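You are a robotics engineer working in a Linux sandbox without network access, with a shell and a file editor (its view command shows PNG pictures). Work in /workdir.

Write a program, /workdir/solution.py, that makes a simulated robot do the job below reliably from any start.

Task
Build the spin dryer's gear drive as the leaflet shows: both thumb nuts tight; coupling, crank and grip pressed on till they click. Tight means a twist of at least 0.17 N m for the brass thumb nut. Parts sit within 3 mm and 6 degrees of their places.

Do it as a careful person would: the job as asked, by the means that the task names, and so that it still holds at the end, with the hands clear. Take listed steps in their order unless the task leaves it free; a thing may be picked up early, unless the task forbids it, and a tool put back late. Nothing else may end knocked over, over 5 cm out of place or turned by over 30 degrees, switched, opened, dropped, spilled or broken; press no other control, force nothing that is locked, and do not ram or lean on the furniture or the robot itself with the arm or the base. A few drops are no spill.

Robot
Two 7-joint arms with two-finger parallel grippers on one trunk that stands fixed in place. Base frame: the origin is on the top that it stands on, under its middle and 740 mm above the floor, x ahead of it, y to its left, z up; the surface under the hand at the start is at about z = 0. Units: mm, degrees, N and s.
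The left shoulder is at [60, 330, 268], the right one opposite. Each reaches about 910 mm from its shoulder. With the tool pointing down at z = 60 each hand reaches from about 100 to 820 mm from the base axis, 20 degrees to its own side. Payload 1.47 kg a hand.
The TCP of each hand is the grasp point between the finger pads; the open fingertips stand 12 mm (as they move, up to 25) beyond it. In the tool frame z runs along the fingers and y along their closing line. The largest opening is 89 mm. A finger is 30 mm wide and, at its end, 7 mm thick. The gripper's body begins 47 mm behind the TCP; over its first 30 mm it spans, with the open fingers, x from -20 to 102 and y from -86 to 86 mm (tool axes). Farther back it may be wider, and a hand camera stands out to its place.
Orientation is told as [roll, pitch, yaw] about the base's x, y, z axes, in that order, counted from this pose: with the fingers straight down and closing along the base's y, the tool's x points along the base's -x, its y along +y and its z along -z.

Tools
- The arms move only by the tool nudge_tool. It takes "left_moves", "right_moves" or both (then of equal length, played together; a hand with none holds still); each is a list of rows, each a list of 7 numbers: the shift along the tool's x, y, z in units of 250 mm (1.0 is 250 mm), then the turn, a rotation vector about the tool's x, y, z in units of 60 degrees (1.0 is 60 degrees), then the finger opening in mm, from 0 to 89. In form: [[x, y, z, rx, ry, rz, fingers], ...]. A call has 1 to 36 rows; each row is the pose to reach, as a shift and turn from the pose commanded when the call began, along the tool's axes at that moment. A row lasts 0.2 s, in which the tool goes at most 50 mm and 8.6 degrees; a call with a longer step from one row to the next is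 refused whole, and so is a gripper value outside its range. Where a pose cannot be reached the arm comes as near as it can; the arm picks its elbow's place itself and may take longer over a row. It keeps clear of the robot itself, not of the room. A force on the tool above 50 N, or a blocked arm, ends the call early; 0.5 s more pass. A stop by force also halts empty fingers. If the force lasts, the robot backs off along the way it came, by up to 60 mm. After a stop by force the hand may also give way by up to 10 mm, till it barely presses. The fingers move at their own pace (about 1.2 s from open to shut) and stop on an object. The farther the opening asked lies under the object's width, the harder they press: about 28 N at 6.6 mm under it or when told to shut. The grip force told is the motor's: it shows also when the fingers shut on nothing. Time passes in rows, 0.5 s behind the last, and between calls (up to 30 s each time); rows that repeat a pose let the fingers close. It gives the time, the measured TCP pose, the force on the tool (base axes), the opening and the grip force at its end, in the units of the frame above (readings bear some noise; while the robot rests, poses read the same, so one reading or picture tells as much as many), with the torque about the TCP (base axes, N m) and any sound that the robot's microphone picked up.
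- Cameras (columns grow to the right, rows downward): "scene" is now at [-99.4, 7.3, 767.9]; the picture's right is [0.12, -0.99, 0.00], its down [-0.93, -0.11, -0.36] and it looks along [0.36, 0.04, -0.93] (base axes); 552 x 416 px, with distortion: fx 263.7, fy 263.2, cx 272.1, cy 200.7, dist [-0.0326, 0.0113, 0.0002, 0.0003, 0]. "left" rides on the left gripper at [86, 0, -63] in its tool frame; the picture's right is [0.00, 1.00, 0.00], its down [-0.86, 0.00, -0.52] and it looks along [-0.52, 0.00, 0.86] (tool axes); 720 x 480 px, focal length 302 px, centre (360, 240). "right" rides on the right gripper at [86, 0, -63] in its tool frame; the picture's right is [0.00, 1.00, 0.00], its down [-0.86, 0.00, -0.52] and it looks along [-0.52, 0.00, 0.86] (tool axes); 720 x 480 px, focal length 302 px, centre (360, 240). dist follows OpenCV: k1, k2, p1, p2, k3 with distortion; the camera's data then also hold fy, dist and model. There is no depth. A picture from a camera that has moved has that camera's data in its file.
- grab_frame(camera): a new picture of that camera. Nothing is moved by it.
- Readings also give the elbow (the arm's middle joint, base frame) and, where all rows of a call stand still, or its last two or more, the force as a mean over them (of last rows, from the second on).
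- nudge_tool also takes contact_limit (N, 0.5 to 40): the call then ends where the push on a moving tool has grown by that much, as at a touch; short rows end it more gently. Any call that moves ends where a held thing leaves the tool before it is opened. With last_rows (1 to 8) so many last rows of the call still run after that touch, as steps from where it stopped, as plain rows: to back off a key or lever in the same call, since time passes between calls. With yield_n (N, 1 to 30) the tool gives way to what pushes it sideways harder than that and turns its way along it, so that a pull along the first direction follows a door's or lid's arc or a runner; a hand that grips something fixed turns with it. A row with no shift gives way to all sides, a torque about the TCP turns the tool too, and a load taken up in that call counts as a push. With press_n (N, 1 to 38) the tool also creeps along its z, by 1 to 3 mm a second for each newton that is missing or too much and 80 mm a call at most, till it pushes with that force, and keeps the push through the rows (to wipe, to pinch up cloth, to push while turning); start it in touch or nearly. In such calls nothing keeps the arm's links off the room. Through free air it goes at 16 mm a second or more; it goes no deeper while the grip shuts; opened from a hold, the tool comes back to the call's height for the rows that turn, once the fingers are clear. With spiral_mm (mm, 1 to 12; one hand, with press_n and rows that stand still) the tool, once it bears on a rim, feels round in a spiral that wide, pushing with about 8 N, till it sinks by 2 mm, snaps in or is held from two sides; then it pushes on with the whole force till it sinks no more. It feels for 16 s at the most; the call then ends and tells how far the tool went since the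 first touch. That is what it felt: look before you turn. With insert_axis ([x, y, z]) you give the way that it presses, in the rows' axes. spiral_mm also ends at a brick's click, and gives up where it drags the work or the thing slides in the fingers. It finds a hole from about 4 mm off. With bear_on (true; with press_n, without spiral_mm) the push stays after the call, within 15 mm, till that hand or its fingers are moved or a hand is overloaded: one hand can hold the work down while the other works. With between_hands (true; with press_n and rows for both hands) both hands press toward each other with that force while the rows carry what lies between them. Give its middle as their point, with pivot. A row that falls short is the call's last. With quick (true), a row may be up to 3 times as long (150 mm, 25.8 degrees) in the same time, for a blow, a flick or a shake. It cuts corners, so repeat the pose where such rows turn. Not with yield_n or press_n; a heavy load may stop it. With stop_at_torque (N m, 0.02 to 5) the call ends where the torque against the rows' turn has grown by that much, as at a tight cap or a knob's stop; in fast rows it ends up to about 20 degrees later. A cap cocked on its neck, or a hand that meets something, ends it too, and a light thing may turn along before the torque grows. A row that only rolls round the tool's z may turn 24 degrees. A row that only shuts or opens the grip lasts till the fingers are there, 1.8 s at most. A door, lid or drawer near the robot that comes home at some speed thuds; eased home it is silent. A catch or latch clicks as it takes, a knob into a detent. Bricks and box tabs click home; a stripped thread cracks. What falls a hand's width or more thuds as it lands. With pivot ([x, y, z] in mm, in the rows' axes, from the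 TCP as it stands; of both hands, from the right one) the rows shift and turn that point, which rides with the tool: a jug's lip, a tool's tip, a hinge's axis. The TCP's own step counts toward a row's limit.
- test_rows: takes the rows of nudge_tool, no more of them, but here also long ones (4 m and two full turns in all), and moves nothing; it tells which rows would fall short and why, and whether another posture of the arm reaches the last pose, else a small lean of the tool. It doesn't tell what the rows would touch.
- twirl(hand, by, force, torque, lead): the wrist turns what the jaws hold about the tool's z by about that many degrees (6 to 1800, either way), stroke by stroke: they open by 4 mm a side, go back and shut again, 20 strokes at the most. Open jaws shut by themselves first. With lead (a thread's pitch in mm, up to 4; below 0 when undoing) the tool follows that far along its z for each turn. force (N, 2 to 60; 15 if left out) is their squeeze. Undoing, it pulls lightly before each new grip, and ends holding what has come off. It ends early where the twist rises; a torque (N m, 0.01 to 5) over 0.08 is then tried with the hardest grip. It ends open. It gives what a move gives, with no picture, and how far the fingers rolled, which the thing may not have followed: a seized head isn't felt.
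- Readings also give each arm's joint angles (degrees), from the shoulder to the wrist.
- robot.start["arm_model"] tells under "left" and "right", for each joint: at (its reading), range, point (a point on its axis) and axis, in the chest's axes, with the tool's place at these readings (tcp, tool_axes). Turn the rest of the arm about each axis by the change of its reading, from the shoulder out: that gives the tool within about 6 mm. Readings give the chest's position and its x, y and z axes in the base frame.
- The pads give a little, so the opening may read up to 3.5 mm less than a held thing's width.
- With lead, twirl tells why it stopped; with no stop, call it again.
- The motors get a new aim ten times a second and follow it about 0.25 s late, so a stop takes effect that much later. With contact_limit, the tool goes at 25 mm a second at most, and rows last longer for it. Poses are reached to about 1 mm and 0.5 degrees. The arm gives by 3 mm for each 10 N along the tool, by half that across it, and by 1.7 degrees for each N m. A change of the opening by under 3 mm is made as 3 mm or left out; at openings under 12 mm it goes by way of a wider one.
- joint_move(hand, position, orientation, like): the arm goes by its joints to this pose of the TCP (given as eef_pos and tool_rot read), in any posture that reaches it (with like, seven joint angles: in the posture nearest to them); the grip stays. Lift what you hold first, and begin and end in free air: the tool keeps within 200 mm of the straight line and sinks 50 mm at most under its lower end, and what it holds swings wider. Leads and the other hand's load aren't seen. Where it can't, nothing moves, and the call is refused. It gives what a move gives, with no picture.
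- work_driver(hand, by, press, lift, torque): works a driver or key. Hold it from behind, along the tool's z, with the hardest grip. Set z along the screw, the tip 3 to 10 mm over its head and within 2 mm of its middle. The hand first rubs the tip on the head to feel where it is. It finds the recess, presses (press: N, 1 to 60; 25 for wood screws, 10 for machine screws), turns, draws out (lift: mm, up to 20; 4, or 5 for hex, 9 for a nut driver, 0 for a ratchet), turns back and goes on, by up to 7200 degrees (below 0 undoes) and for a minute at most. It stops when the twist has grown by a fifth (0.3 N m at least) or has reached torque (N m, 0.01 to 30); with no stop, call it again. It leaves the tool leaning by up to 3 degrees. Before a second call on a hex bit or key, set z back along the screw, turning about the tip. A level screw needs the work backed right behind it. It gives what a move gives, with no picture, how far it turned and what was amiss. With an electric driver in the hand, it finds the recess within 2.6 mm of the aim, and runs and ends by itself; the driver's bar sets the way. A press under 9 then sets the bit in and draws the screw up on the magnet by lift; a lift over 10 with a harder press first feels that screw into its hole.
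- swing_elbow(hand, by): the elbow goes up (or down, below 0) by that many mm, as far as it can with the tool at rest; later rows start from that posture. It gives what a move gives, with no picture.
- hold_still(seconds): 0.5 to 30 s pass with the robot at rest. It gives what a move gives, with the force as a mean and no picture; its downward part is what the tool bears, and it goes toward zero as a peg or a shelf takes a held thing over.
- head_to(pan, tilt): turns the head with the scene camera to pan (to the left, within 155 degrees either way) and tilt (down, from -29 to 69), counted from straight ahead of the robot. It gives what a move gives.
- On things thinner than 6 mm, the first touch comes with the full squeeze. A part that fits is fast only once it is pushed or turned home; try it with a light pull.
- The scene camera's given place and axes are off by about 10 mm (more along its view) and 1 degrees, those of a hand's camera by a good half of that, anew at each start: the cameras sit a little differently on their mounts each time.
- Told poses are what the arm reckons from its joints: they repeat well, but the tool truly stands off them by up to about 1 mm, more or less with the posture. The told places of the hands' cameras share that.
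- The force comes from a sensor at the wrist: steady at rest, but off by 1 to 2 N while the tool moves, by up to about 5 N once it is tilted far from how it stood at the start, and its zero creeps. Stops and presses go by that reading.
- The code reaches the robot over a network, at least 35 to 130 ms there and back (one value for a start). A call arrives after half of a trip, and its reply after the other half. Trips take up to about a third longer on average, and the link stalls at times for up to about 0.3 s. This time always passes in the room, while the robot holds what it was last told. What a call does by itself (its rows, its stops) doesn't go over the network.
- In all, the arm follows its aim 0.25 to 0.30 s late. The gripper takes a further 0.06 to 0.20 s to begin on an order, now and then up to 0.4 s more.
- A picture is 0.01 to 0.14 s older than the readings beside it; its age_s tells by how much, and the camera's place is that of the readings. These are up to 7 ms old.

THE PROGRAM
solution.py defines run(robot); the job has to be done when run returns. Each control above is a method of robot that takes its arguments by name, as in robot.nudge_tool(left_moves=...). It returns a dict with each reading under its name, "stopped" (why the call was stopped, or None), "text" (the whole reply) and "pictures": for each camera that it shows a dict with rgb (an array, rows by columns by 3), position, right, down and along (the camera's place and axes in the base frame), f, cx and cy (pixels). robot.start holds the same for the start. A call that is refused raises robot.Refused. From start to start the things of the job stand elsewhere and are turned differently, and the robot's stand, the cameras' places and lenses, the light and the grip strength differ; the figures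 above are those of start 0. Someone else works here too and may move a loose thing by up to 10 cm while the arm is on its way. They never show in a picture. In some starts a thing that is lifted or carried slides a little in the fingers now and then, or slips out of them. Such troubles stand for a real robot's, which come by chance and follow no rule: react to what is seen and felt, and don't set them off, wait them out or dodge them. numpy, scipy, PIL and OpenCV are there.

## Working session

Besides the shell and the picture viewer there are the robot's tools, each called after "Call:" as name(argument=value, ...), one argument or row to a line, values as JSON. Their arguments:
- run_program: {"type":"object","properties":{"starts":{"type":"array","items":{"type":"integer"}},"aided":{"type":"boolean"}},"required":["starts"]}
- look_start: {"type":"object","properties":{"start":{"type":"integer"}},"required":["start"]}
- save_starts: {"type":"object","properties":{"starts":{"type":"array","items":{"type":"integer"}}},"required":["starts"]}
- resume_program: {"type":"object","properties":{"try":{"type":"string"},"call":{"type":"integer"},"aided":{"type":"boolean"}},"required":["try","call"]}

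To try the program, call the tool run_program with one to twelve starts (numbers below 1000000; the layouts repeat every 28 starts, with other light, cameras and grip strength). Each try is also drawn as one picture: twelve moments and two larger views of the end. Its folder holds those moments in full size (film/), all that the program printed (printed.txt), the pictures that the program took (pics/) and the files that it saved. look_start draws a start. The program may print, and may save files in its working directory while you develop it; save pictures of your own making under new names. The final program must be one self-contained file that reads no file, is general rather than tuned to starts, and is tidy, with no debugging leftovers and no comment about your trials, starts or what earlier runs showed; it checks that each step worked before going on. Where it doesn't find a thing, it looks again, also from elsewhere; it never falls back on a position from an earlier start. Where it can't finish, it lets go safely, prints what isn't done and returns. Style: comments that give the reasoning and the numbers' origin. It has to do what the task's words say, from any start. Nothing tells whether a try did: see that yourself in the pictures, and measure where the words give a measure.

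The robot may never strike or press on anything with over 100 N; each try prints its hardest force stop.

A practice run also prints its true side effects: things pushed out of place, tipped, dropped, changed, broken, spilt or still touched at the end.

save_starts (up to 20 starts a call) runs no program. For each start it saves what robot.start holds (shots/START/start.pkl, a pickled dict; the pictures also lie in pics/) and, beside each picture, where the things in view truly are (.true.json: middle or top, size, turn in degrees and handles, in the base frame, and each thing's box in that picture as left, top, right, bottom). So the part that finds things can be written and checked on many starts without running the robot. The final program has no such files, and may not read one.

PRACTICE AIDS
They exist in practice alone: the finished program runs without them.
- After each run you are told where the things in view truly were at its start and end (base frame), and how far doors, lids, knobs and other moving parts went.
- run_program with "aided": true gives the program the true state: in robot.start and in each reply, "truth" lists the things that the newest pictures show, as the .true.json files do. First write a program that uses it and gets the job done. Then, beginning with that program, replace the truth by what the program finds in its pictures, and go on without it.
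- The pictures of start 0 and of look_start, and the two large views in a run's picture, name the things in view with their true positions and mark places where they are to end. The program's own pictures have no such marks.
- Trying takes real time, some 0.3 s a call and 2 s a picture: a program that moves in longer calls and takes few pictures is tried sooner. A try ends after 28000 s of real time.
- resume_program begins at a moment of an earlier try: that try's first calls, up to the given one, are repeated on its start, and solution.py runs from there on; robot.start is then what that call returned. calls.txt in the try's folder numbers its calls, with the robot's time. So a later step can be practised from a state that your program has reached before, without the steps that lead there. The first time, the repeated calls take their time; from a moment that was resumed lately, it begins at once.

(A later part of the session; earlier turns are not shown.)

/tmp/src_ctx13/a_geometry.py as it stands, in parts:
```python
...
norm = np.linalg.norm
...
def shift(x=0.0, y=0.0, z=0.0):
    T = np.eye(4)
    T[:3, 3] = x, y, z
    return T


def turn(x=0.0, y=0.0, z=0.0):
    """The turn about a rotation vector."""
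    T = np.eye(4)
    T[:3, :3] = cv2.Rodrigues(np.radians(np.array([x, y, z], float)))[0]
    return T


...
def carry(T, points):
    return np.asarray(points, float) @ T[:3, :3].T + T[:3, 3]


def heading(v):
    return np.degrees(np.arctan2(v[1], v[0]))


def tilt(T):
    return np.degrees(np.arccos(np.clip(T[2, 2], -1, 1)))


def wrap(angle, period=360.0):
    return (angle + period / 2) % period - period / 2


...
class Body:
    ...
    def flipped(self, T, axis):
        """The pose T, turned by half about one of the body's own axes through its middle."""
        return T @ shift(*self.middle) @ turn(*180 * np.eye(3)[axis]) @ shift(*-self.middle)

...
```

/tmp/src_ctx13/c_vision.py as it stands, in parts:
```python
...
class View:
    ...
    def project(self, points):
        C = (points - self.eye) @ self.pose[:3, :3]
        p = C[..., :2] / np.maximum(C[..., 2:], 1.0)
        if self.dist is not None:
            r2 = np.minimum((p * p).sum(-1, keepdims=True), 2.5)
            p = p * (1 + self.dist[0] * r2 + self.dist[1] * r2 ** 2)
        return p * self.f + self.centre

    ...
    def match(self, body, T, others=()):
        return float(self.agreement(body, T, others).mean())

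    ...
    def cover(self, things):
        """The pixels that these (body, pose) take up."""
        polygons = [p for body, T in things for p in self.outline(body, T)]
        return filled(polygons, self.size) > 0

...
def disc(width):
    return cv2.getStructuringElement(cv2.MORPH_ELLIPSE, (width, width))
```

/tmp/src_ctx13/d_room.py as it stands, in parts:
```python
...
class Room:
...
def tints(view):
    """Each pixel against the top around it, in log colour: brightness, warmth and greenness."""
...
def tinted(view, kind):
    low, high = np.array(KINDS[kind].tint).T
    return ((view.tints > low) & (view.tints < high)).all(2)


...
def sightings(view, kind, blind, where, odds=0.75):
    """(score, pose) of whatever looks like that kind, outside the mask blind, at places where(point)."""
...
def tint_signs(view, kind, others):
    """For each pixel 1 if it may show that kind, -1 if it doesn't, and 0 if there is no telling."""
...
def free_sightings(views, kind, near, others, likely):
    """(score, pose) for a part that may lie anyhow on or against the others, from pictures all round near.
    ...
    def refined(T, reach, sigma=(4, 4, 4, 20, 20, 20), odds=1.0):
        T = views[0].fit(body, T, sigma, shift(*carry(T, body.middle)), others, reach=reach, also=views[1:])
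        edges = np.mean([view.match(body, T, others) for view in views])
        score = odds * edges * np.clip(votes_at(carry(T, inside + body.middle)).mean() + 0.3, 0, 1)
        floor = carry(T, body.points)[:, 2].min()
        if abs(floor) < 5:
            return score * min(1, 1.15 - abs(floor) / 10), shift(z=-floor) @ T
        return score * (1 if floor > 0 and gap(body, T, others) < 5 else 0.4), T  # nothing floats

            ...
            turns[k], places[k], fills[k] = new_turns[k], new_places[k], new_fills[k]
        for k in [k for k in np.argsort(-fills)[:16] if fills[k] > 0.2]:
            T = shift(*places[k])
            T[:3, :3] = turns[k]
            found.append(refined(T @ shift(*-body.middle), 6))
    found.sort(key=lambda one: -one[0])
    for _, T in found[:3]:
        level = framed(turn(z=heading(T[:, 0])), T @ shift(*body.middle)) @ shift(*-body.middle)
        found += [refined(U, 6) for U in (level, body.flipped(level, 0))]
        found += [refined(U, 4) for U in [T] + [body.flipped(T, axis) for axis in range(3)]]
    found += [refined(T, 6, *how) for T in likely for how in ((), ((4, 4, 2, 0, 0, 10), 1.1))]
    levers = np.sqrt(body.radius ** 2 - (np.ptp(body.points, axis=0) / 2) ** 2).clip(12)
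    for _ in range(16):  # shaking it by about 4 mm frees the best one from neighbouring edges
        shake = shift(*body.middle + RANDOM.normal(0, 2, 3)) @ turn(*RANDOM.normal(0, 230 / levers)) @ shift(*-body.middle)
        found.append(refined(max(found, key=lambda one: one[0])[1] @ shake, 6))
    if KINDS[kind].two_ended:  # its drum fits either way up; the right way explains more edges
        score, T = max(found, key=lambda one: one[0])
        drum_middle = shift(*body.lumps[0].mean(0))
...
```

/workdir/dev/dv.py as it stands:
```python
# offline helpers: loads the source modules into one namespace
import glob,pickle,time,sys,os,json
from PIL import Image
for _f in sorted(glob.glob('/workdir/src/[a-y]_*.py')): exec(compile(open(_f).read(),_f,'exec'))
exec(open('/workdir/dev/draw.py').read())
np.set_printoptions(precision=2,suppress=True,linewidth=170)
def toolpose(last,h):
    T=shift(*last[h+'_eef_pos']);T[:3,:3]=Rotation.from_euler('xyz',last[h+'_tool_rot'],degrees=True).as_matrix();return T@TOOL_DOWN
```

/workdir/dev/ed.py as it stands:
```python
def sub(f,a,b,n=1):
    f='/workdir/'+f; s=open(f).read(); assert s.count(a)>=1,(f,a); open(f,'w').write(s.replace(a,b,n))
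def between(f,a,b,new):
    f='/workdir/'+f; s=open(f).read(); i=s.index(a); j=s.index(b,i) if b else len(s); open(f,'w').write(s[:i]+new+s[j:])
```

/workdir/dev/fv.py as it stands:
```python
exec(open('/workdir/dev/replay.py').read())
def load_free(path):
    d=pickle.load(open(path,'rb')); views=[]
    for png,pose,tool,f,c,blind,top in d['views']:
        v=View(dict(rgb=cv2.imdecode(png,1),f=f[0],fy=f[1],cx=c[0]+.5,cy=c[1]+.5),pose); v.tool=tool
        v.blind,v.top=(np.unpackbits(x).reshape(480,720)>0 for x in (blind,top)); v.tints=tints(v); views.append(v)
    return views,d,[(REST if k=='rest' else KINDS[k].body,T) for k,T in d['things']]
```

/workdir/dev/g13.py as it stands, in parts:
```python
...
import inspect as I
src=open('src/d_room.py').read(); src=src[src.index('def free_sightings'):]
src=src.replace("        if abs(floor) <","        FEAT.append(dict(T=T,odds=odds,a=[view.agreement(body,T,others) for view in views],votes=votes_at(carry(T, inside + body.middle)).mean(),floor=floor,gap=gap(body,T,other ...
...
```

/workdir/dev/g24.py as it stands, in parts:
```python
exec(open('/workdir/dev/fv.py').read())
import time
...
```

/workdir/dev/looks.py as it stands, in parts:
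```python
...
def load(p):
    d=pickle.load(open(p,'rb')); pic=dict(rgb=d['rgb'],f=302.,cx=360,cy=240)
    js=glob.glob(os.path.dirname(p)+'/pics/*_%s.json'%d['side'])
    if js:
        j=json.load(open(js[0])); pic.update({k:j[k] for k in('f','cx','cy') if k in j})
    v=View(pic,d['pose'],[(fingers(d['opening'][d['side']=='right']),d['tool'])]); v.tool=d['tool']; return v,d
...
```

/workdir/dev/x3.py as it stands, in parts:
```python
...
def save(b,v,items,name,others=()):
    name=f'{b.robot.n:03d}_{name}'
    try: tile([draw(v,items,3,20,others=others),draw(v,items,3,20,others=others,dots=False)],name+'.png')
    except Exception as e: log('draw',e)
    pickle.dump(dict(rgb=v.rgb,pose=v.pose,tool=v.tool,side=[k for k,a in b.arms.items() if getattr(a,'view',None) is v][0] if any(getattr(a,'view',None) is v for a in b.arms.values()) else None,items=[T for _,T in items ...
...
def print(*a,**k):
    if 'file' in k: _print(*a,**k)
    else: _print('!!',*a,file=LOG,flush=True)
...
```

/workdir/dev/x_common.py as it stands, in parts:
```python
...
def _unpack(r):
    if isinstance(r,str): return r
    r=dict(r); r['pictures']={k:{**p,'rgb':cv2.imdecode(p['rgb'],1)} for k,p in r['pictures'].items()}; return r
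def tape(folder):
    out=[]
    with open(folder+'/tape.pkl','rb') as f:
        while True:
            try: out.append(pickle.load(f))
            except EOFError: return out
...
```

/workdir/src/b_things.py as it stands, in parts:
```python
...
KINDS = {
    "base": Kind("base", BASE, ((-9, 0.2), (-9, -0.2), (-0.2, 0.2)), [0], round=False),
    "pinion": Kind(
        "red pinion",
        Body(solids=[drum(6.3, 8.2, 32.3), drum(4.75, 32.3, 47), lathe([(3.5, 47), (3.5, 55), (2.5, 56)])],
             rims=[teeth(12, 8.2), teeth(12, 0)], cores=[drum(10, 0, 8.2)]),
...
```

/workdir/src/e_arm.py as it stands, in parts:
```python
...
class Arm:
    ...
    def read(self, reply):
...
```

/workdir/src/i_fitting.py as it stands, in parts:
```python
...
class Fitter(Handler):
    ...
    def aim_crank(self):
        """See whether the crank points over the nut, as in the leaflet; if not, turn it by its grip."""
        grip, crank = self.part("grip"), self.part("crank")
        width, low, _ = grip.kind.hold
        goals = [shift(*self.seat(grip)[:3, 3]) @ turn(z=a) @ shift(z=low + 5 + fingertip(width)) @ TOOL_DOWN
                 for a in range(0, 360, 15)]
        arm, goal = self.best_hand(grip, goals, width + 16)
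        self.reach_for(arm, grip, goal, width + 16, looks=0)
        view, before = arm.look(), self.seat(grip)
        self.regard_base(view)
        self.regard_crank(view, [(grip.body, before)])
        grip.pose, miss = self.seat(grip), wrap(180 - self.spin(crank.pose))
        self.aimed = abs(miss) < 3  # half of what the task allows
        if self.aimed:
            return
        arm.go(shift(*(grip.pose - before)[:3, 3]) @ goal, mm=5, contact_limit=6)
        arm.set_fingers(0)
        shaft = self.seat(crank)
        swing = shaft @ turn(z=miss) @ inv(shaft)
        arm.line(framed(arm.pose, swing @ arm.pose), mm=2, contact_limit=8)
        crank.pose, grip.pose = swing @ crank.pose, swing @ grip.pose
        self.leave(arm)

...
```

```bash
cd /workdir && cat dev/x_common.py | head -60; cat > /tmp/t1.py <<'EOF'
exec(open('/workdir/dev/replay.py').read())
for r in sorted(glob.glob('/workdir/runs/04[34]*')):
    try: tp=tape(r)
    except Exception as e: print(r,e); continue
    last={}
    for name,x in tp[-12:]:
        x=_unpack(x)
        if isinstance(x,str): continue
        for t in x.get('truth') or []: last[t['name']]=t
    print(r[-8:],' | '.join(f"{k.split()[-1]} t{last[k]['tilt']} y{last[k]['yaw']:.0f} z{last[k]['centre'][2]:.0f}" for k in ('yellow crank gear','silver bridge plate','grey crank','black crank grip','green coupling') if k in last))
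EOF
python3 /tmp/t1.py
```

```text
# ---- development only
import pickle,time,os
np.set_printoptions(precision=2,suppress=True,linewidth=170)
NAMES={'red pinion':'pinion','white double gear':'white','black spacer':'spacer','yellow crank gear':'yellow','silver bridge plate':'bridge','brass thumb nut':'nut','green coupling':'coupling','grey crank':'crank','black crank grip':'grip'}
LOG=open('log.txt','w')
def log(*a): print(*a,file=LOG,flush=True)
def _pack(r):
    r=dict(r); r['pictures']={k:{**p,'rgb':cv2.imencode('.png',p['rgb'],[cv2.IMWRITE_PNG_COMPRESSION,1])[1]} for k,p in (r.get('pictures') or {}).items()}; return r
def _unpack(r):
    if isinstance(r,str): return r
    r=dict(r); r['pictures']={k:{**p,'rgb':cv2.imdecode(p['rgb'],1)} for k,p in r['pictures'].items()}; return r
def tape(folder):
    out=[]
    with open(folder+'/tape.pkl','rb') as f:
        while True:
            try: out.append(pickle.load(f))
            except EOFError: return out
class Spy:
    """Logs and records calls; with /workdir/dev/resume.txt ('folder call') the first calls come from that try's tape."""
    def __init__(s,r,old=None):
        s.r=r; s.Refused=r.Refused; s.n=0; s.old=old or []; s.out=open('tape.pkl','wb')
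        if old is None and 'arm_model' not in r.start or old is None and r.start['time_s']>0:
            folder,n=open('/workdir/dev/resume.txt').read().split(); s.old=tape('/workdir/runs/'+folder)[:int(n)+1]
        s.start=_unpack(s.old[0][1]) if s.old else r.start
        s.truth=s.start.get('truth'); pickle.dump(('start',_pack(s.start)),s.out)
    def __getattr__(s,name):
        def call(**kw):
            s.n+=1; f1=lambda v:' '.join('%g'%x for x in np.round(np.ravel(v),1)+0.)
            short=' '.join(f'{k[0]}{len(v)}[{f1(np.array(v[-1])*[250,250,250,60,60,60,1])}]' if k.endswith('_moves') else f'{k}={f1(v) if isinstance(v,list) else v}' for k,v in kw.items() if k not in('like','position','orientation'))
            if s.n<len(s.old):
                if s.old[s.n][0]!=name: log('TAPE MISMATCH',s.n,name,s.old[s.n][0]); raise SystemExit('tape mismatch')
                r=_unpack(s.old[s.n][1])
            else:
                try: r=getattr(s.r,name)(**kw)
                except s.Refused as x: r=str(x)
            pickle.dump((name,r if isinstance(r,str) else _pack(r)),s.out); s.out.flush()
            if isinstance(r,str): log('#%d'%s.n,name,short,kw.get('position'),kw.get('orientation'),'REFUSED',r); raise s.Refused(r)
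            if r.get('truth'): s.truth=r['truth']
            h=kw.get('hand') or ('left' if 'left_moves' in kw else 'right')
            if 'time_s' in r:
                extra=[l for l in r['text'].split('\n') if not l.startswith(('time_s','left_','right_','chest','head pan','left joints allow','right joints allow')) and l!=r['stopped']]
                st=(r['stopped'] or '').replace('the force on the tool changed by as much as was asked','touch').split('; the commanded pose')[0].replace('stopped in ','')
                log('#%d'%s.n,name[:5],short,'| t%.0f'%r['time_s'],f1(r[h+'_eef_pos']),'/',f1(r[h+'_tool_rot']),'F',f1(r[h+'_force']),'Tz',r[h+'_wrist_torque'][2],'w',r[h+'_grip_width'],r[h+'_grip_force'],('q '+f1(np.round(r[h+'_joint angles']))) if name=='joint_move' else '','STOP '+st if st else '',' | '.join(extra)[:500])
            else: log('#%d'%s.n,name[:5],short,r['text'][:300] if name!='grab_frame' else '')
            return r
        return call
start171 gear t2 y-24 z54 | plate t0 y-82 z48 | crank t2 y-81 z92 | grip t2 y128 z103 | coupling t1 y86 z67
start172 gear t2 y145 z54 | plate t0 y-95 z48 | crank t3 y-95 z92 | grip t3 y32 z103 | coupling t0 y-66 z67
start173 gear t2 y148 z54 | plate t0 y-90 z48 | crank t2 y-89 z92 | grip t2 y-140 z103 | coupling t0 y-178 z67
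start174 gear t1 y163 z54 | plate t0 y-77 z48 | crank t1 y-77 z93 | grip t1 y25 z105 | coupling t0 y-30 z67
start175 gear t1 y-145 z54 | plate t0 y-86 z48 | crank t1 y-85 z93 | grip t1 y149 z105 | coupling t0 y-137 z67
start176 gear t0 y-77 z54 | plate t0 y-79 z48 | crank t0 y-80 z93 | grip t0 y-123 z105 | coupling t0 y93 z67
start177 gear t2 y38 z54 | plate t0 y-84 z48 | crank t2 y-82 z92 | grip t2 y38 z104 | coupling t0 y-97 z67
start178 gear t2 y19 z54 | plate t0 y-98 z48 | crank t3 y-97 z92 | grip t3 y89 z103 | coupling t0 y12 z68
start179 gear t2 y153 z54 | plate t0 y-85 z48 | crank t2 y-87 z92 | grip t2 y126 z104 | coupling t0 y-174 z67
start180 gear t1 y-38 z54 | plate t0 y-98 z48 | crank t1 y-98 z93 | grip t1 y-52 z104 | coupling t0 y-32 z67
start181 gear t2 y29 z54 | plate t0 y-91 z48 | crank t2 y-91 z92 | grip t2 y127 z103 | coupling t1 y-117 z68
start182 gear t0 y-78 z31 | plate t0 y-100 z18 | crank t90 y31 z11 | coupling t0 y-79 z8
start183 gear t0 y75 z54 | plate t180 y-91 z4 | crank t90 y-117 z11 | grip t90 y-149 z11 | coupling t0 y123 z8
start184 gear t1 y-167 z54 | plate t0 y-50 z48 | crank t1 y-51 z93 | grip t1 y55 z105 | coupling t0 y176 z68
start185 gear t1 y-33 z54 | plate t0 y-94 z48 | crank t1 y-93 z93 | grip t1 y72 z105 | coupling t0 y-24 z67
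start186 gear t0 y-159 z54 | plate t0 y-100 z48 | crank t0 y-99 z93 | grip t0 y-160 z105 | coupling t0 y73 z67
start187 gear t1 y121 z54 | plate t0 y-59 z48 | crank t1 y-59 z93 | grip t1 y-45 z104 | coupling t0 y118 z68
start188 gear t2 y86 z54 | plate t0 y-98 z48 | crank t2 y-99 z92 | grip t2 y-99 z103 | coupling t0 y145 z67
start189 gear t0 y132 z31 | plate t0 y-103 z18 | crank t90 y85 z11 | grip t90 y-72 z11 | coupling t0 y-86 z8
start190 gear t0 y33 z31 | plate t0 y-76 z18 | crank t90 y7 z11 | grip t90 y-121 z11 | coupling t0 y-9 z8
start191 gear t2 y79 z54 | plate t0 y-103 z48 | crank t2 y-101 z93 | grip t2 y-66 z104 | coupling t0 y-89 z68
start192 gear t2 y-38 z54 | plate t0 y-101 z48 | crank t2 y-98 z92 | grip t3 y79 z103 | coupling t0 y-6 z68
start193 gear t2 y81 z54 | plate t0 y-93 z48 | crank t2 y-95 z92 | grip t2 y-4 z103 | coupling t1 y172 z68
start194 gear t2 y-27 z54 | plate t0 y-83 z48 | crank t3 y-87 z92 | grip t3 y-105 z103 | coupling t0 y53 z67
```

```bash
cd /workdir && cat > /tmp/e3.py <<'EOF'
exec(open('dev/ed.py').read())
sub('src/i_fitting.py','self.aimed = abs(miss) < 3  # half of what the task allows','self.aimed = abs(miss) < 2  # that is 2 mm at the grip')
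EOF
python3 /tmp/e3.py; cat src/y_run.py; ls runs/0[34]*/*_bridge_free.pkl | wc -l; ps aux | grep g23 | head -3
```

```text
def run(robot):
    fitter = Fitter(robot)
    fitter.build()
    fitter.let_go()
    undone = [part.kind.name for part in fitter.parts if not part.done]
    if not fitter.aimed:
        undone.append("turning the crank to its place")
    print("Not done: " + ", ".join(undone) if undone else "The gear drive is built.")
71
agent    15249  0.0  0.0   4320  2640 ?        S    11:21   0:00 grep g23
```

```bash
cd /workdir && tail -n +9 /tmp/bash_jobs.1000/f9537ab84424/stdout > /tmp/g23_a.txt; sed 's/_bridge_free//; s/_start/ /; s/[][(),]//g; s/\. / /g; s/  */ /g' /tmp/g23_a.txt | paste - - - | column -t -s$'\t'
```

```text
bash: column: command not found
```

```bash
cd /workdir && sed 's/_bridge_free//; s/_start/ /; s/[][(),]//g; s/\. / /g; s/  */ /g; s/-0 /0 /g' /tmp/g23_a.txt | paste -d'|' - - - -
```

```text
034 22/283 0.65 t179 -1 0 0 180|034 22/303 0.66 t0 0 0 0 180|034 23/201 0.52 t0 -1 -1 -1 0|034 25/183 0.56 t6 -1 0 1 175
034 26/257 0.57 t0 0 0 -1 0|035 0/237 0.66 t0 0 1 -1 0|035 19/270 0.57 t168 0 1 -1 162|035 19/287 0.67 t0 0 1 -4 162
035 19/309 0.59 t0 1 1 -4 162|035 19/326 0.59 t13 0 0 -1 162|035 19/352 0.61 t0 1 0 -4 162|035 19/394 0.61 t0 0 1 0 180
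035 2/280 0.36 t48 155 70 7 8|035 2/304 0.40 t146 279 -90 52 8|035 2/335 0.35 t84 149 121 12 0|035 2/356 0.24 t145 221 67 44 0
035 2/376 0.36 t101 138 -24 13 0|035 2/409 0.22 t87 154 100 18 0|035 25/232 0.68 t6 -1 0 1 175|035 26/263 0.60 t0 0 0 -1 0
035 3/370 0.65 t0 0 -1 0 0|035 4/211 0.78 t0 0 0 -1 0|036 1/470 0.71 t0 0 0 -1 0|036 11/308 0.41 t0 1 1 -1 0
036 12/244 0.77 t9 0 0 0 9|036 19/286 0.60 t162 0 0 0 162|036 19/316 0.58 t0 -1 -1 0 180|036 2/358 0.66 t14 0 1 0 14
036 3/445 0.68 t0 0 -1 0 0|036 6/272 0.63 t167 0 0 0 13|040 131/200 0.49 t22 0 1 0 23|040 131/296 0.04 t62 337 -47 39 0
040 131/335 0.24 t48 517 36 26 0|040 131/431 0.55 t0 -1 1 0 0|040 131/444 0.52 t0 -1 0 0 0|040 131/458 0.46 t0 0 1 0 0
040 131/473 0.10 t58 543 -35 31 0|040 131/546 0.17 t17 -122 -85 29 0|040 131/556 0.06 t3 470 -198 36 0|040 132/232 0.94 t0 0 0 -1 0
040 133/311 0.70 t0 0 0 -1 0|040 135/459 0.08 t29 177 172 61 90|040 135/468 0.07 t29 -11 217 31 90|040 135/480 0.11 t0 -16 218 29 90
040 135/517 0.22 t117 178 207 58 90|040 135/532 0.07 t15 -11 214 30 90|040 135/540 0.08 t51 -15 218 34 90|040 135/599 0.18 t69 175 196 54 90
040 135/617 0.09 t7 -13 215 30 90|040 135/625 0.08 t38 -21 209 20 90|040 135/680 0.55 t40 183 106 -3 90|040 135/701 0.38 t111 162 100 33 90
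040 135/728 0.53 t39 184 95 -3 90|040 135/745 0.37 t43 286 30 22 90|040 135/756 0.29 t68 180 64 6 90|040 135/767 0.08 t15 -17 214 33 90
040 135/780 0.18 t48 159 109 22 90|040 135/806 0.36 t99 174 87 25 90|040 136/372 0.74 t0 0 0 -1 0|040 137/223 0.41 t1 0 0 -1 0
040 157/360 0.46 t55 9 -9 11 168|041 159/200 0.70 t179 0 0 -2 0|044 183/206 0.41 t9 0 1 1 177|044 183/256 0.33 t0 1 1 0 180
044 183/272 0.22 t0 0 -7 0 180|044 183/375 0.54 t0 1 1 0 180|044 183/403 0.20 t2 0 1 0 180|044 194/236 0.73 t165 1 1 -1 20
044 194/262 0.68 t170 -1 1 3 0|044 194/276 0.10 t14 -65 -10 49 0|044 194/337 0.68 t0 0 2 0 0|
```

```bash
cd /workdir && cat > /tmp/e4.py <<'EOF'
exec(open('dev/ed.py').read())
sub('src/d_room.py','''        edges = np.mean([view.match(body, T, others) for view in views])
''','''        edges = np.mean([view.match(shape, T, others) for view in views for shape in {body, KINDS[kind].telling}])
''')
sub('src/d_room.py','''        found += [refined(U, 6) for U in (level, body.flipped(level, 0))]
''','''        likely = [*likely, level, body.flipped(level, 1)]
''')
EOF
cp -r src /tmp/src_ctx14; python3 /tmp/e4.py; grep -n "def flipped" -A6 src/a_geometry.py
cat > dev/g25.py <<'EOF'
# replay free cases whose truth is near; prints only the bad ones.  g25.py key stride off  (env SRC)
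import os
exec(open('/workdir/dev/fv.py').read())
if os.environ.get('SRC'): exec(open(os.environ['SRC']+'/d_room.py').read())
keys=sys.argv[1].split(','); stride,off=int(sys.argv[2]),int(sys.argv[3]); n=bad=0
for key in keys:
  for p in sorted(glob.glob(f'/workdir/runs/0[3-9]*/*_{key}_free.pkl'))[off::stride]:
    d=pickle.load(open(p,'rb')); ts=[t for t in d['truth'] or [] if t['name']==KINDS[key].name and norm((t['centre']-d['near'])[:2])<130]
    ts=[t for t in ts if not any(k==key and norm(carry(T,KINDS[key].body.middle)-t['centre'])<10 for k,T in d['things'])]
    if not ts: continue
    views,d,others=load_free(p); body=KINDS[key].body
    score,T=max(free_sightings(views,key,d['near'],others,d['on_top']),key=lambda o:o[0],default=(0,None))
    t=min(ts,key=lambda t:norm(carry(T,body.middle)-t['centre'])); e=norm(carry(T,body.middle)-t['centre'])
    fold=(lambda a:min(a,180-a)) if key in('bridge','spacer') else (lambda a:a)
    et=abs(fold(tilt(T))-fold(t['tilt'])); ey=abs(wrap(heading(T[:,0])-t['yaw'])) if key=='bridge' else 0
    n+=1
    if e>3.5 or et>6 or ey>5 or score<0.27: bad+=1; print(p[14:-9].replace('_start',' '),'%.2f e%.0f t%.0f/%d y%.0f'%(score,e,tilt(T),t['tilt'],ey),flush=True)
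print('n',n,'bad',bad)
EOF
export OMP_NUM_THREADS=1 OPENBLAS_NUM_THREADS=1; (python3 dev/g25.py bridge 1 0 > /tmp/g25_new.txt &) ; SRC=/tmp/src_ctx14 timeout 570 python3 dev/g25.py bridge 1 0 > /tmp/g25_old.txt; paste /tmp/g25_old.txt /tmp/g25_new.txt
```

```text
123:    def flipped(self, T, axis):
124-        """The pose T, turned by half about one of the body's own axes through its middle."""
125-        return T @ shift(*self.middle) @ turn(*180 * np.eye(3)[axis]) @ shift(*-self.middle)
126-
127-    def hides(self, eye, points, swell):
128-        """Which lines of sight pass through the body, made thicker by swell."""
129-        at_eye = self.heights(eye[None]) - np.float32(swell)
035 19/270_bridge 0.57 e1 t168/162 y0	034 25/183_bridge 0.39 e13 t6/175 y180
035 19/287_bridge 0.67 e5 t0/162 y0	035 19/270_bridge 0.56 e5 t0/162 y0
035 19/309_bridge 0.59 e5 t0/162 y0	035 19/287_bridge 0.69 e5 t0/162 y0
035 19/352_bridge 0.61 e5 t0/162 y0	035 19/309_bridge 0.62 e5 t0/162 y0
035 2/280_bridge 0.36 e170 t48/8 y167	035 19/326_bridge 0.55 e5 t0/162 y0
035 2/335_bridge 0.32 e165 t104/0 y12	035 19/352_bridge 0.60 e5 t0/162 y0
035 2/376_bridge 0.30 e179 t68/0 y169	035 2/280_bridge 0.22 e149 t67/8 y169
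035 2/409_bridge 0.11 e208 t34/0 y0	035 2/335_bridge 0.30 e139 t86/0 y168
035 25/232_bridge 0.68 e2 t5/175 y180	035 2/376_bridge 0.31 e136 t97/0 y168
040 131/546_bridge 0.11 e147 t52/0 y103	035 2/409_bridge 0.30 e142 t89/0 y10
040 135/459_bridge 0.11 e225 t48/90 y14	040 131/546_bridge 0.12 e155 t33/0 y87
040 135/468_bridge 0.07 e220 t13/90 y13	040 135/459_bridge 0.08 e285 t138/90 y14
040 135/517_bridge 0.22 e272 t116/90 y166	040 135/468_bridge 0.08 e20 t53/90 y180
040 135/532_bridge 0.07 e221 t9/90 y17	
040 135/599_bridge 0.12 e274 t56/90 y156	
040 135/617_bridge 0.09 e221 t24/90 y15	
040 135/756_bridge 0.30 e192 t72/90 y170	
040 135/767_bridge 0.07 e220 t14/90 y11	
040 137/223_bridge 0.39 e1 t179/0 y180	
```

```bash
cd /workdir && sleep 200; paste /tmp/g25_old.txt /tmp/g25_new.txt | tail -n +14; cat > /tmp/t2.py <<'EOF'
exec(open('/workdir/dev/fv.py').read())
ims=[]
for p in sys.argv[1:]:
    views,d,others=load_free(f'/workdir/runs/{p}_bridge_free.pkl')
    t=[t for t in d['truth'] if t['name']==KINDS['bridge'].name][0]
    row=[]
    for v in (views*2)[:4]:
        c=v.project(np.array(t['centre'],float)); im=v.rgb.copy(); im[v.blind]//=2
        row.append(cv2.getRectSubPix(im,(340,300),tuple(map(float,c))))
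    ims.append(np.hstack(row))
Image.fromarray(np.vstack(ims)).save('/workdir/dev/v.png')
EOF
python3 /tmp/t2.py 035_start2/335 040_start135/468 035_start19/287
```

```text
040 135/532_bridge 0.07 e221 t9/90 y17	040 135/517_bridge 0.17 e268 t115/90 y17
040 135/599_bridge 0.12 e274 t56/90 y156	040 135/532_bridge 0.06 e216 t10/90 y15
040 135/617_bridge 0.09 e221 t24/90 y15	040 135/599_bridge 0.13 e276 t139/90 y19
040 135/756_bridge 0.30 e192 t72/90 y170	040 135/617_bridge 0.07 e220 t0/90 y13
040 135/767_bridge 0.07 e220 t14/90 y11	040 135/756_bridge 0.31 e209 t105/90 y169
040 137/223_bridge 0.39 e1 t179/0 y180	040 135/767_bridge 0.25 e4 t77/90 y0
	040 157/360_bridge 0.50 e1 t12/168 y180
	n 53 bad 20
```

View /workdir/dev/v.png

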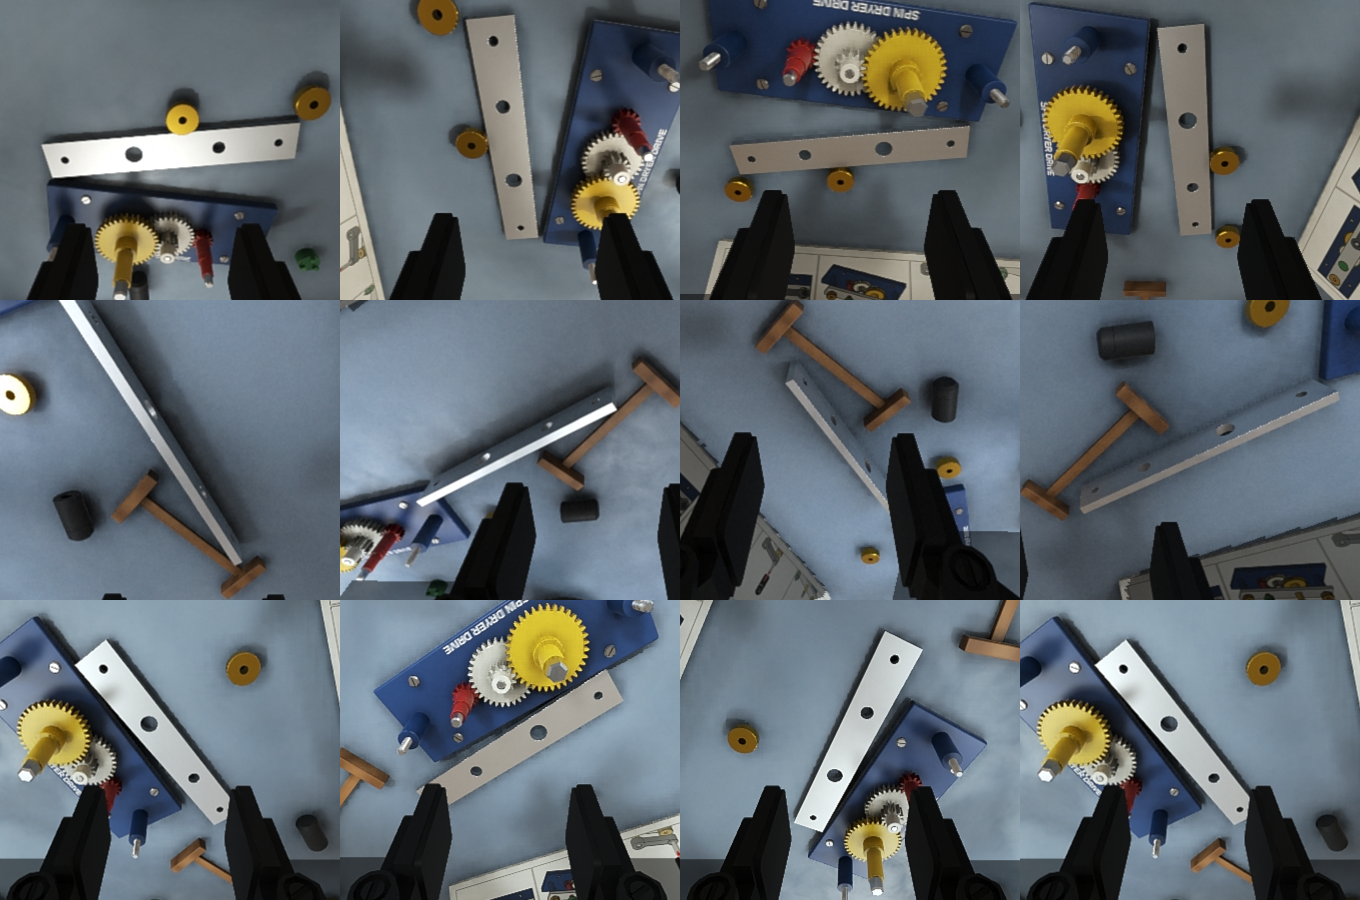

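```bash
cd /workdir && cat > /tmp/t3.py <<'EOF'
exec(open('/workdir/dev/fv.py').read())
for p in sys.argv[1:]:
    views,d,others=load_free(f'/workdir/runs/{p}_bridge_free.pkl')
    t=[t for t in d['truth'] if t['name']==KINDS['bridge'].name][0]; body=KINDS['bridge'].body
    T=shift(*t['centre'])@turn(z=t['yaw'])@turn(x=t['tilt'])@shift(*-body.middle)
    print(p,t['centre'],t['yaw'],t['tilt'],d['near'],len(d['on_top']),[ (U[:3,3].round()) for U in d['on_top']])
    for v in views:
        m=cv2.erode(np.uint8(v.cover([(body,T)])),disc(5))>0
        print(np.percentile(v.tints[m],[10,50,90],axis=0).T.round(2).tolist(),'tinted %.2f'%tinted(v,'bridge')[m].mean(),'top %.2f'%v.top[m].mean(),'blind %.2f'%v.blind[m].mean(),'sign %.2f'%tint_signs(v,'bridge',others)[m].mean(),[(round(s,2),U[:3,3].round()) for s,U in sightings(v,'bridge',v.blind,lambda p:True) if s>.2])
EOF
python3 /tmp/t3.py 035_start2/335 040_start135/468
```

```text
035_start2/335 [339.0, -179.0, 4.0] -84.0 0 [ 323.2  -171.89    5.56] 2 [array([ 255., -170.,   44.]), array([ 255., -170.,   45.])]
[[0.19, 0.59, 0.75], [0.2, 0.2, 0.21], [-0.02, -0.01, -0.0]] tinted 0.92 top 0.00 blind 0.00 sign 0.74 [(0.5, array([ 339., -179.,    0.]))]
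[[0.12, 0.23, 0.34], [0.24, 0.27, 0.29], [-0.01, -0.01, -0.0]] tinted 0.96 top 0.00 blind 0.00 sign 0.78 [(0.45, array([ 338., -166.,    0.]))]
[[-0.1, 0.17, 0.23], [0.21, 0.35, 0.38], [-0.01, -0.01, -0.0]] tinted 0.94 top 0.00 blind 0.00 sign 0.76 [(0.57, array([ 339., -179.,    0.]))]
[[0.1, 0.15, 0.25], [0.25, 0.29, 0.31], [-0.01, -0.01, -0.01]] tinted 0.96 top 0.00 blind 0.00 sign 0.85 [(0.44, array([ 340., -187.,    0.]))]
040_start135/468 [284.0, -133.0, 16.0] -90.0 90 [ 261.35 -211.05   14.  ] 2 [array([268.,  85.,  44.]), array([268.,  85.,  45.])]
[[-0.47, 0.32, 0.67], [0.01, 0.21, 0.25], [-0.01, -0.0, 0.01]] tinted 0.64 top 0.00 blind 0.00 sign 0.29 []
[[-0.55, -0.33, 0.71], [-0.03, 0.03, 0.22], [-0.01, 0.0, 0.01]] tinted 0.40 top 0.00 blind 0.00 sign -0.18 []
[[-0.1, 0.15, 0.43], [0.0, 0.1, 0.27], [-0.01, -0.0, 0.0]] tinted 0.43 top 0.11 blind 0.06 sign -0.09 []
[[-0.15, 0.03, 0.23], [-0.01, 0.03, 0.3], [-0.01, -0.0, 0.0]] tinted 0.34 top 0.01 blind 0.00 sign -0.33 []
```

```bash
cd /workdir && cat > /tmp/e5.py <<'EOF'
exec(open('dev/ed.py').read())
sub('src/d_room.py','''        likely = [*likely, level, body.flipped(level, 1)]
''','''        found += [refined(U, 6) for U in (level, body.flipped(level, 0))]
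''')
EOF
python3 /tmp/e5.py; sed -i "s#    d=pickle.load(open(p,'rb')); ts=#    if 'start2/' in p or 'start135' in p: continue\n    d=pickle.load(open(p,'rb')); ts=#" dev/g25.py
export OMP_NUM_THREADS=1 OPENBLAS_NUM_THREADS=1; (python3 dev/g25.py bridge 1 0 > /tmp/g25_new.txt &) ; SRC=/tmp/src_ctx14 timeout 500 python3 dev/g25.py bridge 1 0 > /tmp/g25_old.txt; sleep 60; paste /tmp/g25_old.txt /tmp/g25_new.txt
```

```text
035 19/270_bridge 0.57 e1 t168/162 y0	035 19/270_bridge 0.56 e5 t0/162 y0
035 19/287_bridge 0.67 e5 t0/162 y0	035 19/287_bridge 0.69 e5 t0/162 y0
035 19/309_bridge 0.59 e5 t0/162 y0	035 19/309_bridge 0.62 e5 t0/162 y0
035 19/352_bridge 0.61 e5 t0/162 y0	035 19/326_bridge 0.55 e5 t0/162 y0
035 25/232_bridge 0.68 e2 t5/175 y180	035 19/352_bridge 0.60 e5 t0/162 y0
036 19/286_bridge 0.58 e0 t162/162 y180	040 131/546_bridge 0.27 e132 t121/0 y89
040 131/546_bridge 0.12 e144 t3/0 y108	040 157/360_bridge 0.31 e8 t9/168 y3
040 137/223_bridge 0.38 e1 t1/0 y180	044 183/206_bridge 0.31 e10 t50/177 y180
```

```bash
cd /workdir && pkill -f g25.py; cp /tmp/src_ctx14/d_room.py src/d_room.py && diff -r src /tmp/src_ctx14 && dev/build.sh dev/x_common.py dev/x3.py && cat dev/p4.sh && timeout 560 dev/p4.sh 14 4 11 19 22 27 1 3 7 25 2>&1 | cut -c1-220 | tail -30
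```

```text
#!/bin/bash
cd /workdir; export OMP_NUM_THREADS=1 OPENBLAS_NUM_THREADS=1
echo "$@" | tr ' ' '\n' | xargs -P2 -n1 timeout 400 python dev/p4.py 2>&1 | sort -n | tail -30 | cut -c1-330
1 |pi r16 M16 |wh r20 M18 |sp r22 M8 |ye l19 M11 |br r17 M20 |nu r16 M13 s168 |nu r12 M13 s168 |co r12 M23 |cr r13/55 r13 M25 |gr r26/55 r18 M26 32s
3 |pi r15/25 l19 M17 |wh r26/45 l20 M18 |sp r10 M11 |ye r26/25 r23 M24 |br l26 M20 |nu l26 M10 s168 |nu l14 M14 s168 |co r9/45 l19 M23 |cr l19/90 r19/41 r21 M26 |gr l24/104 l19/55 l25 M18 62s
4 |pi l16 M16 |wh l19/25 l16 M17 |sp l12 M8 |ye l18 M17 |br l24 M17 |nu l16 M11 s168 |nu l11 M13 s168 |co l14 M19 |cr l24/55 l18 M18 |gr l26/83 l26/69 l22 M20 43s
7 |pi r16 M14 |wh r17/45 r18 M14 |sp r12 M8 |ye r17 M15 |br r15 M14 |nu r26/25 r13 M10 s168 |nu r14 M10 s168 |co r19 M15 |cr r23/55 r14 M16 |gr r17/125 r26/55 r19 M20 42s
11 |pi r14 M16 |wh l24 M19 |sp l19 M15 |ye r19 M18 |br r14 M16 |nu l24/45 r14 M13 s168 |nu r11 M11 s168 |co r11 M17 |cr r13/48 r14 M19 |gr r3/62 r19 M23 41s
14 |pi l16 M14 |wh r16 M11 |sp l13/25 l16 M15 |ye r19 M13 |br r17 M12 |nu r14 M11 s168 |nu r22/25 r12 M5 s168 |co l15/25 l16 M12 |cr r26/55 r14 M15 |gr r26/55 r21 M20 51s
19 |pi l21 M17 |wh r21 M19 |sp l19 M8 |ye r8/45 r26 M23 |br l26 M20 |nu r22 M15 s168 |nu r18 M13 s168 |co l26 M23 |cr l7/90 r19/41 r26/25 r25 M26 |gr l17/90 r25/69 r26 M26 59s
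22 |pi l26/25 l21 M20 |wh l20/25 l17 M19 |sp r12 M9 |ye r22 M22 |br l26 M21 |nu r11 M14 s168 |nu r12 M13 s168 |co l26 M24 |cr l21/90 r22/62 r18 M25 |gr r21/90 l13/55 l26 M25 58s
25 |pi r22 M18 |wh r20 M21 |sp r13 M12 |ye l17 M19 |br l26 M20 |nu r26 M16 s168 |nu l14 M13 s168 |co l26 M22 |cr r10/90 r15/55 r17 M26 |gr r15/69 r19 M26 39s
27 |pi r15/25 r20 M12 |wh r26/25 r16 M12 |sp r14 M7 |ye r17 M13 |br r18 M13 |nu l19 M15 s168 |nu r12 M9 s168 |co r13 M14 |cr r23/55 r14 M15 |gr r26/55 r18 M18 42s
```

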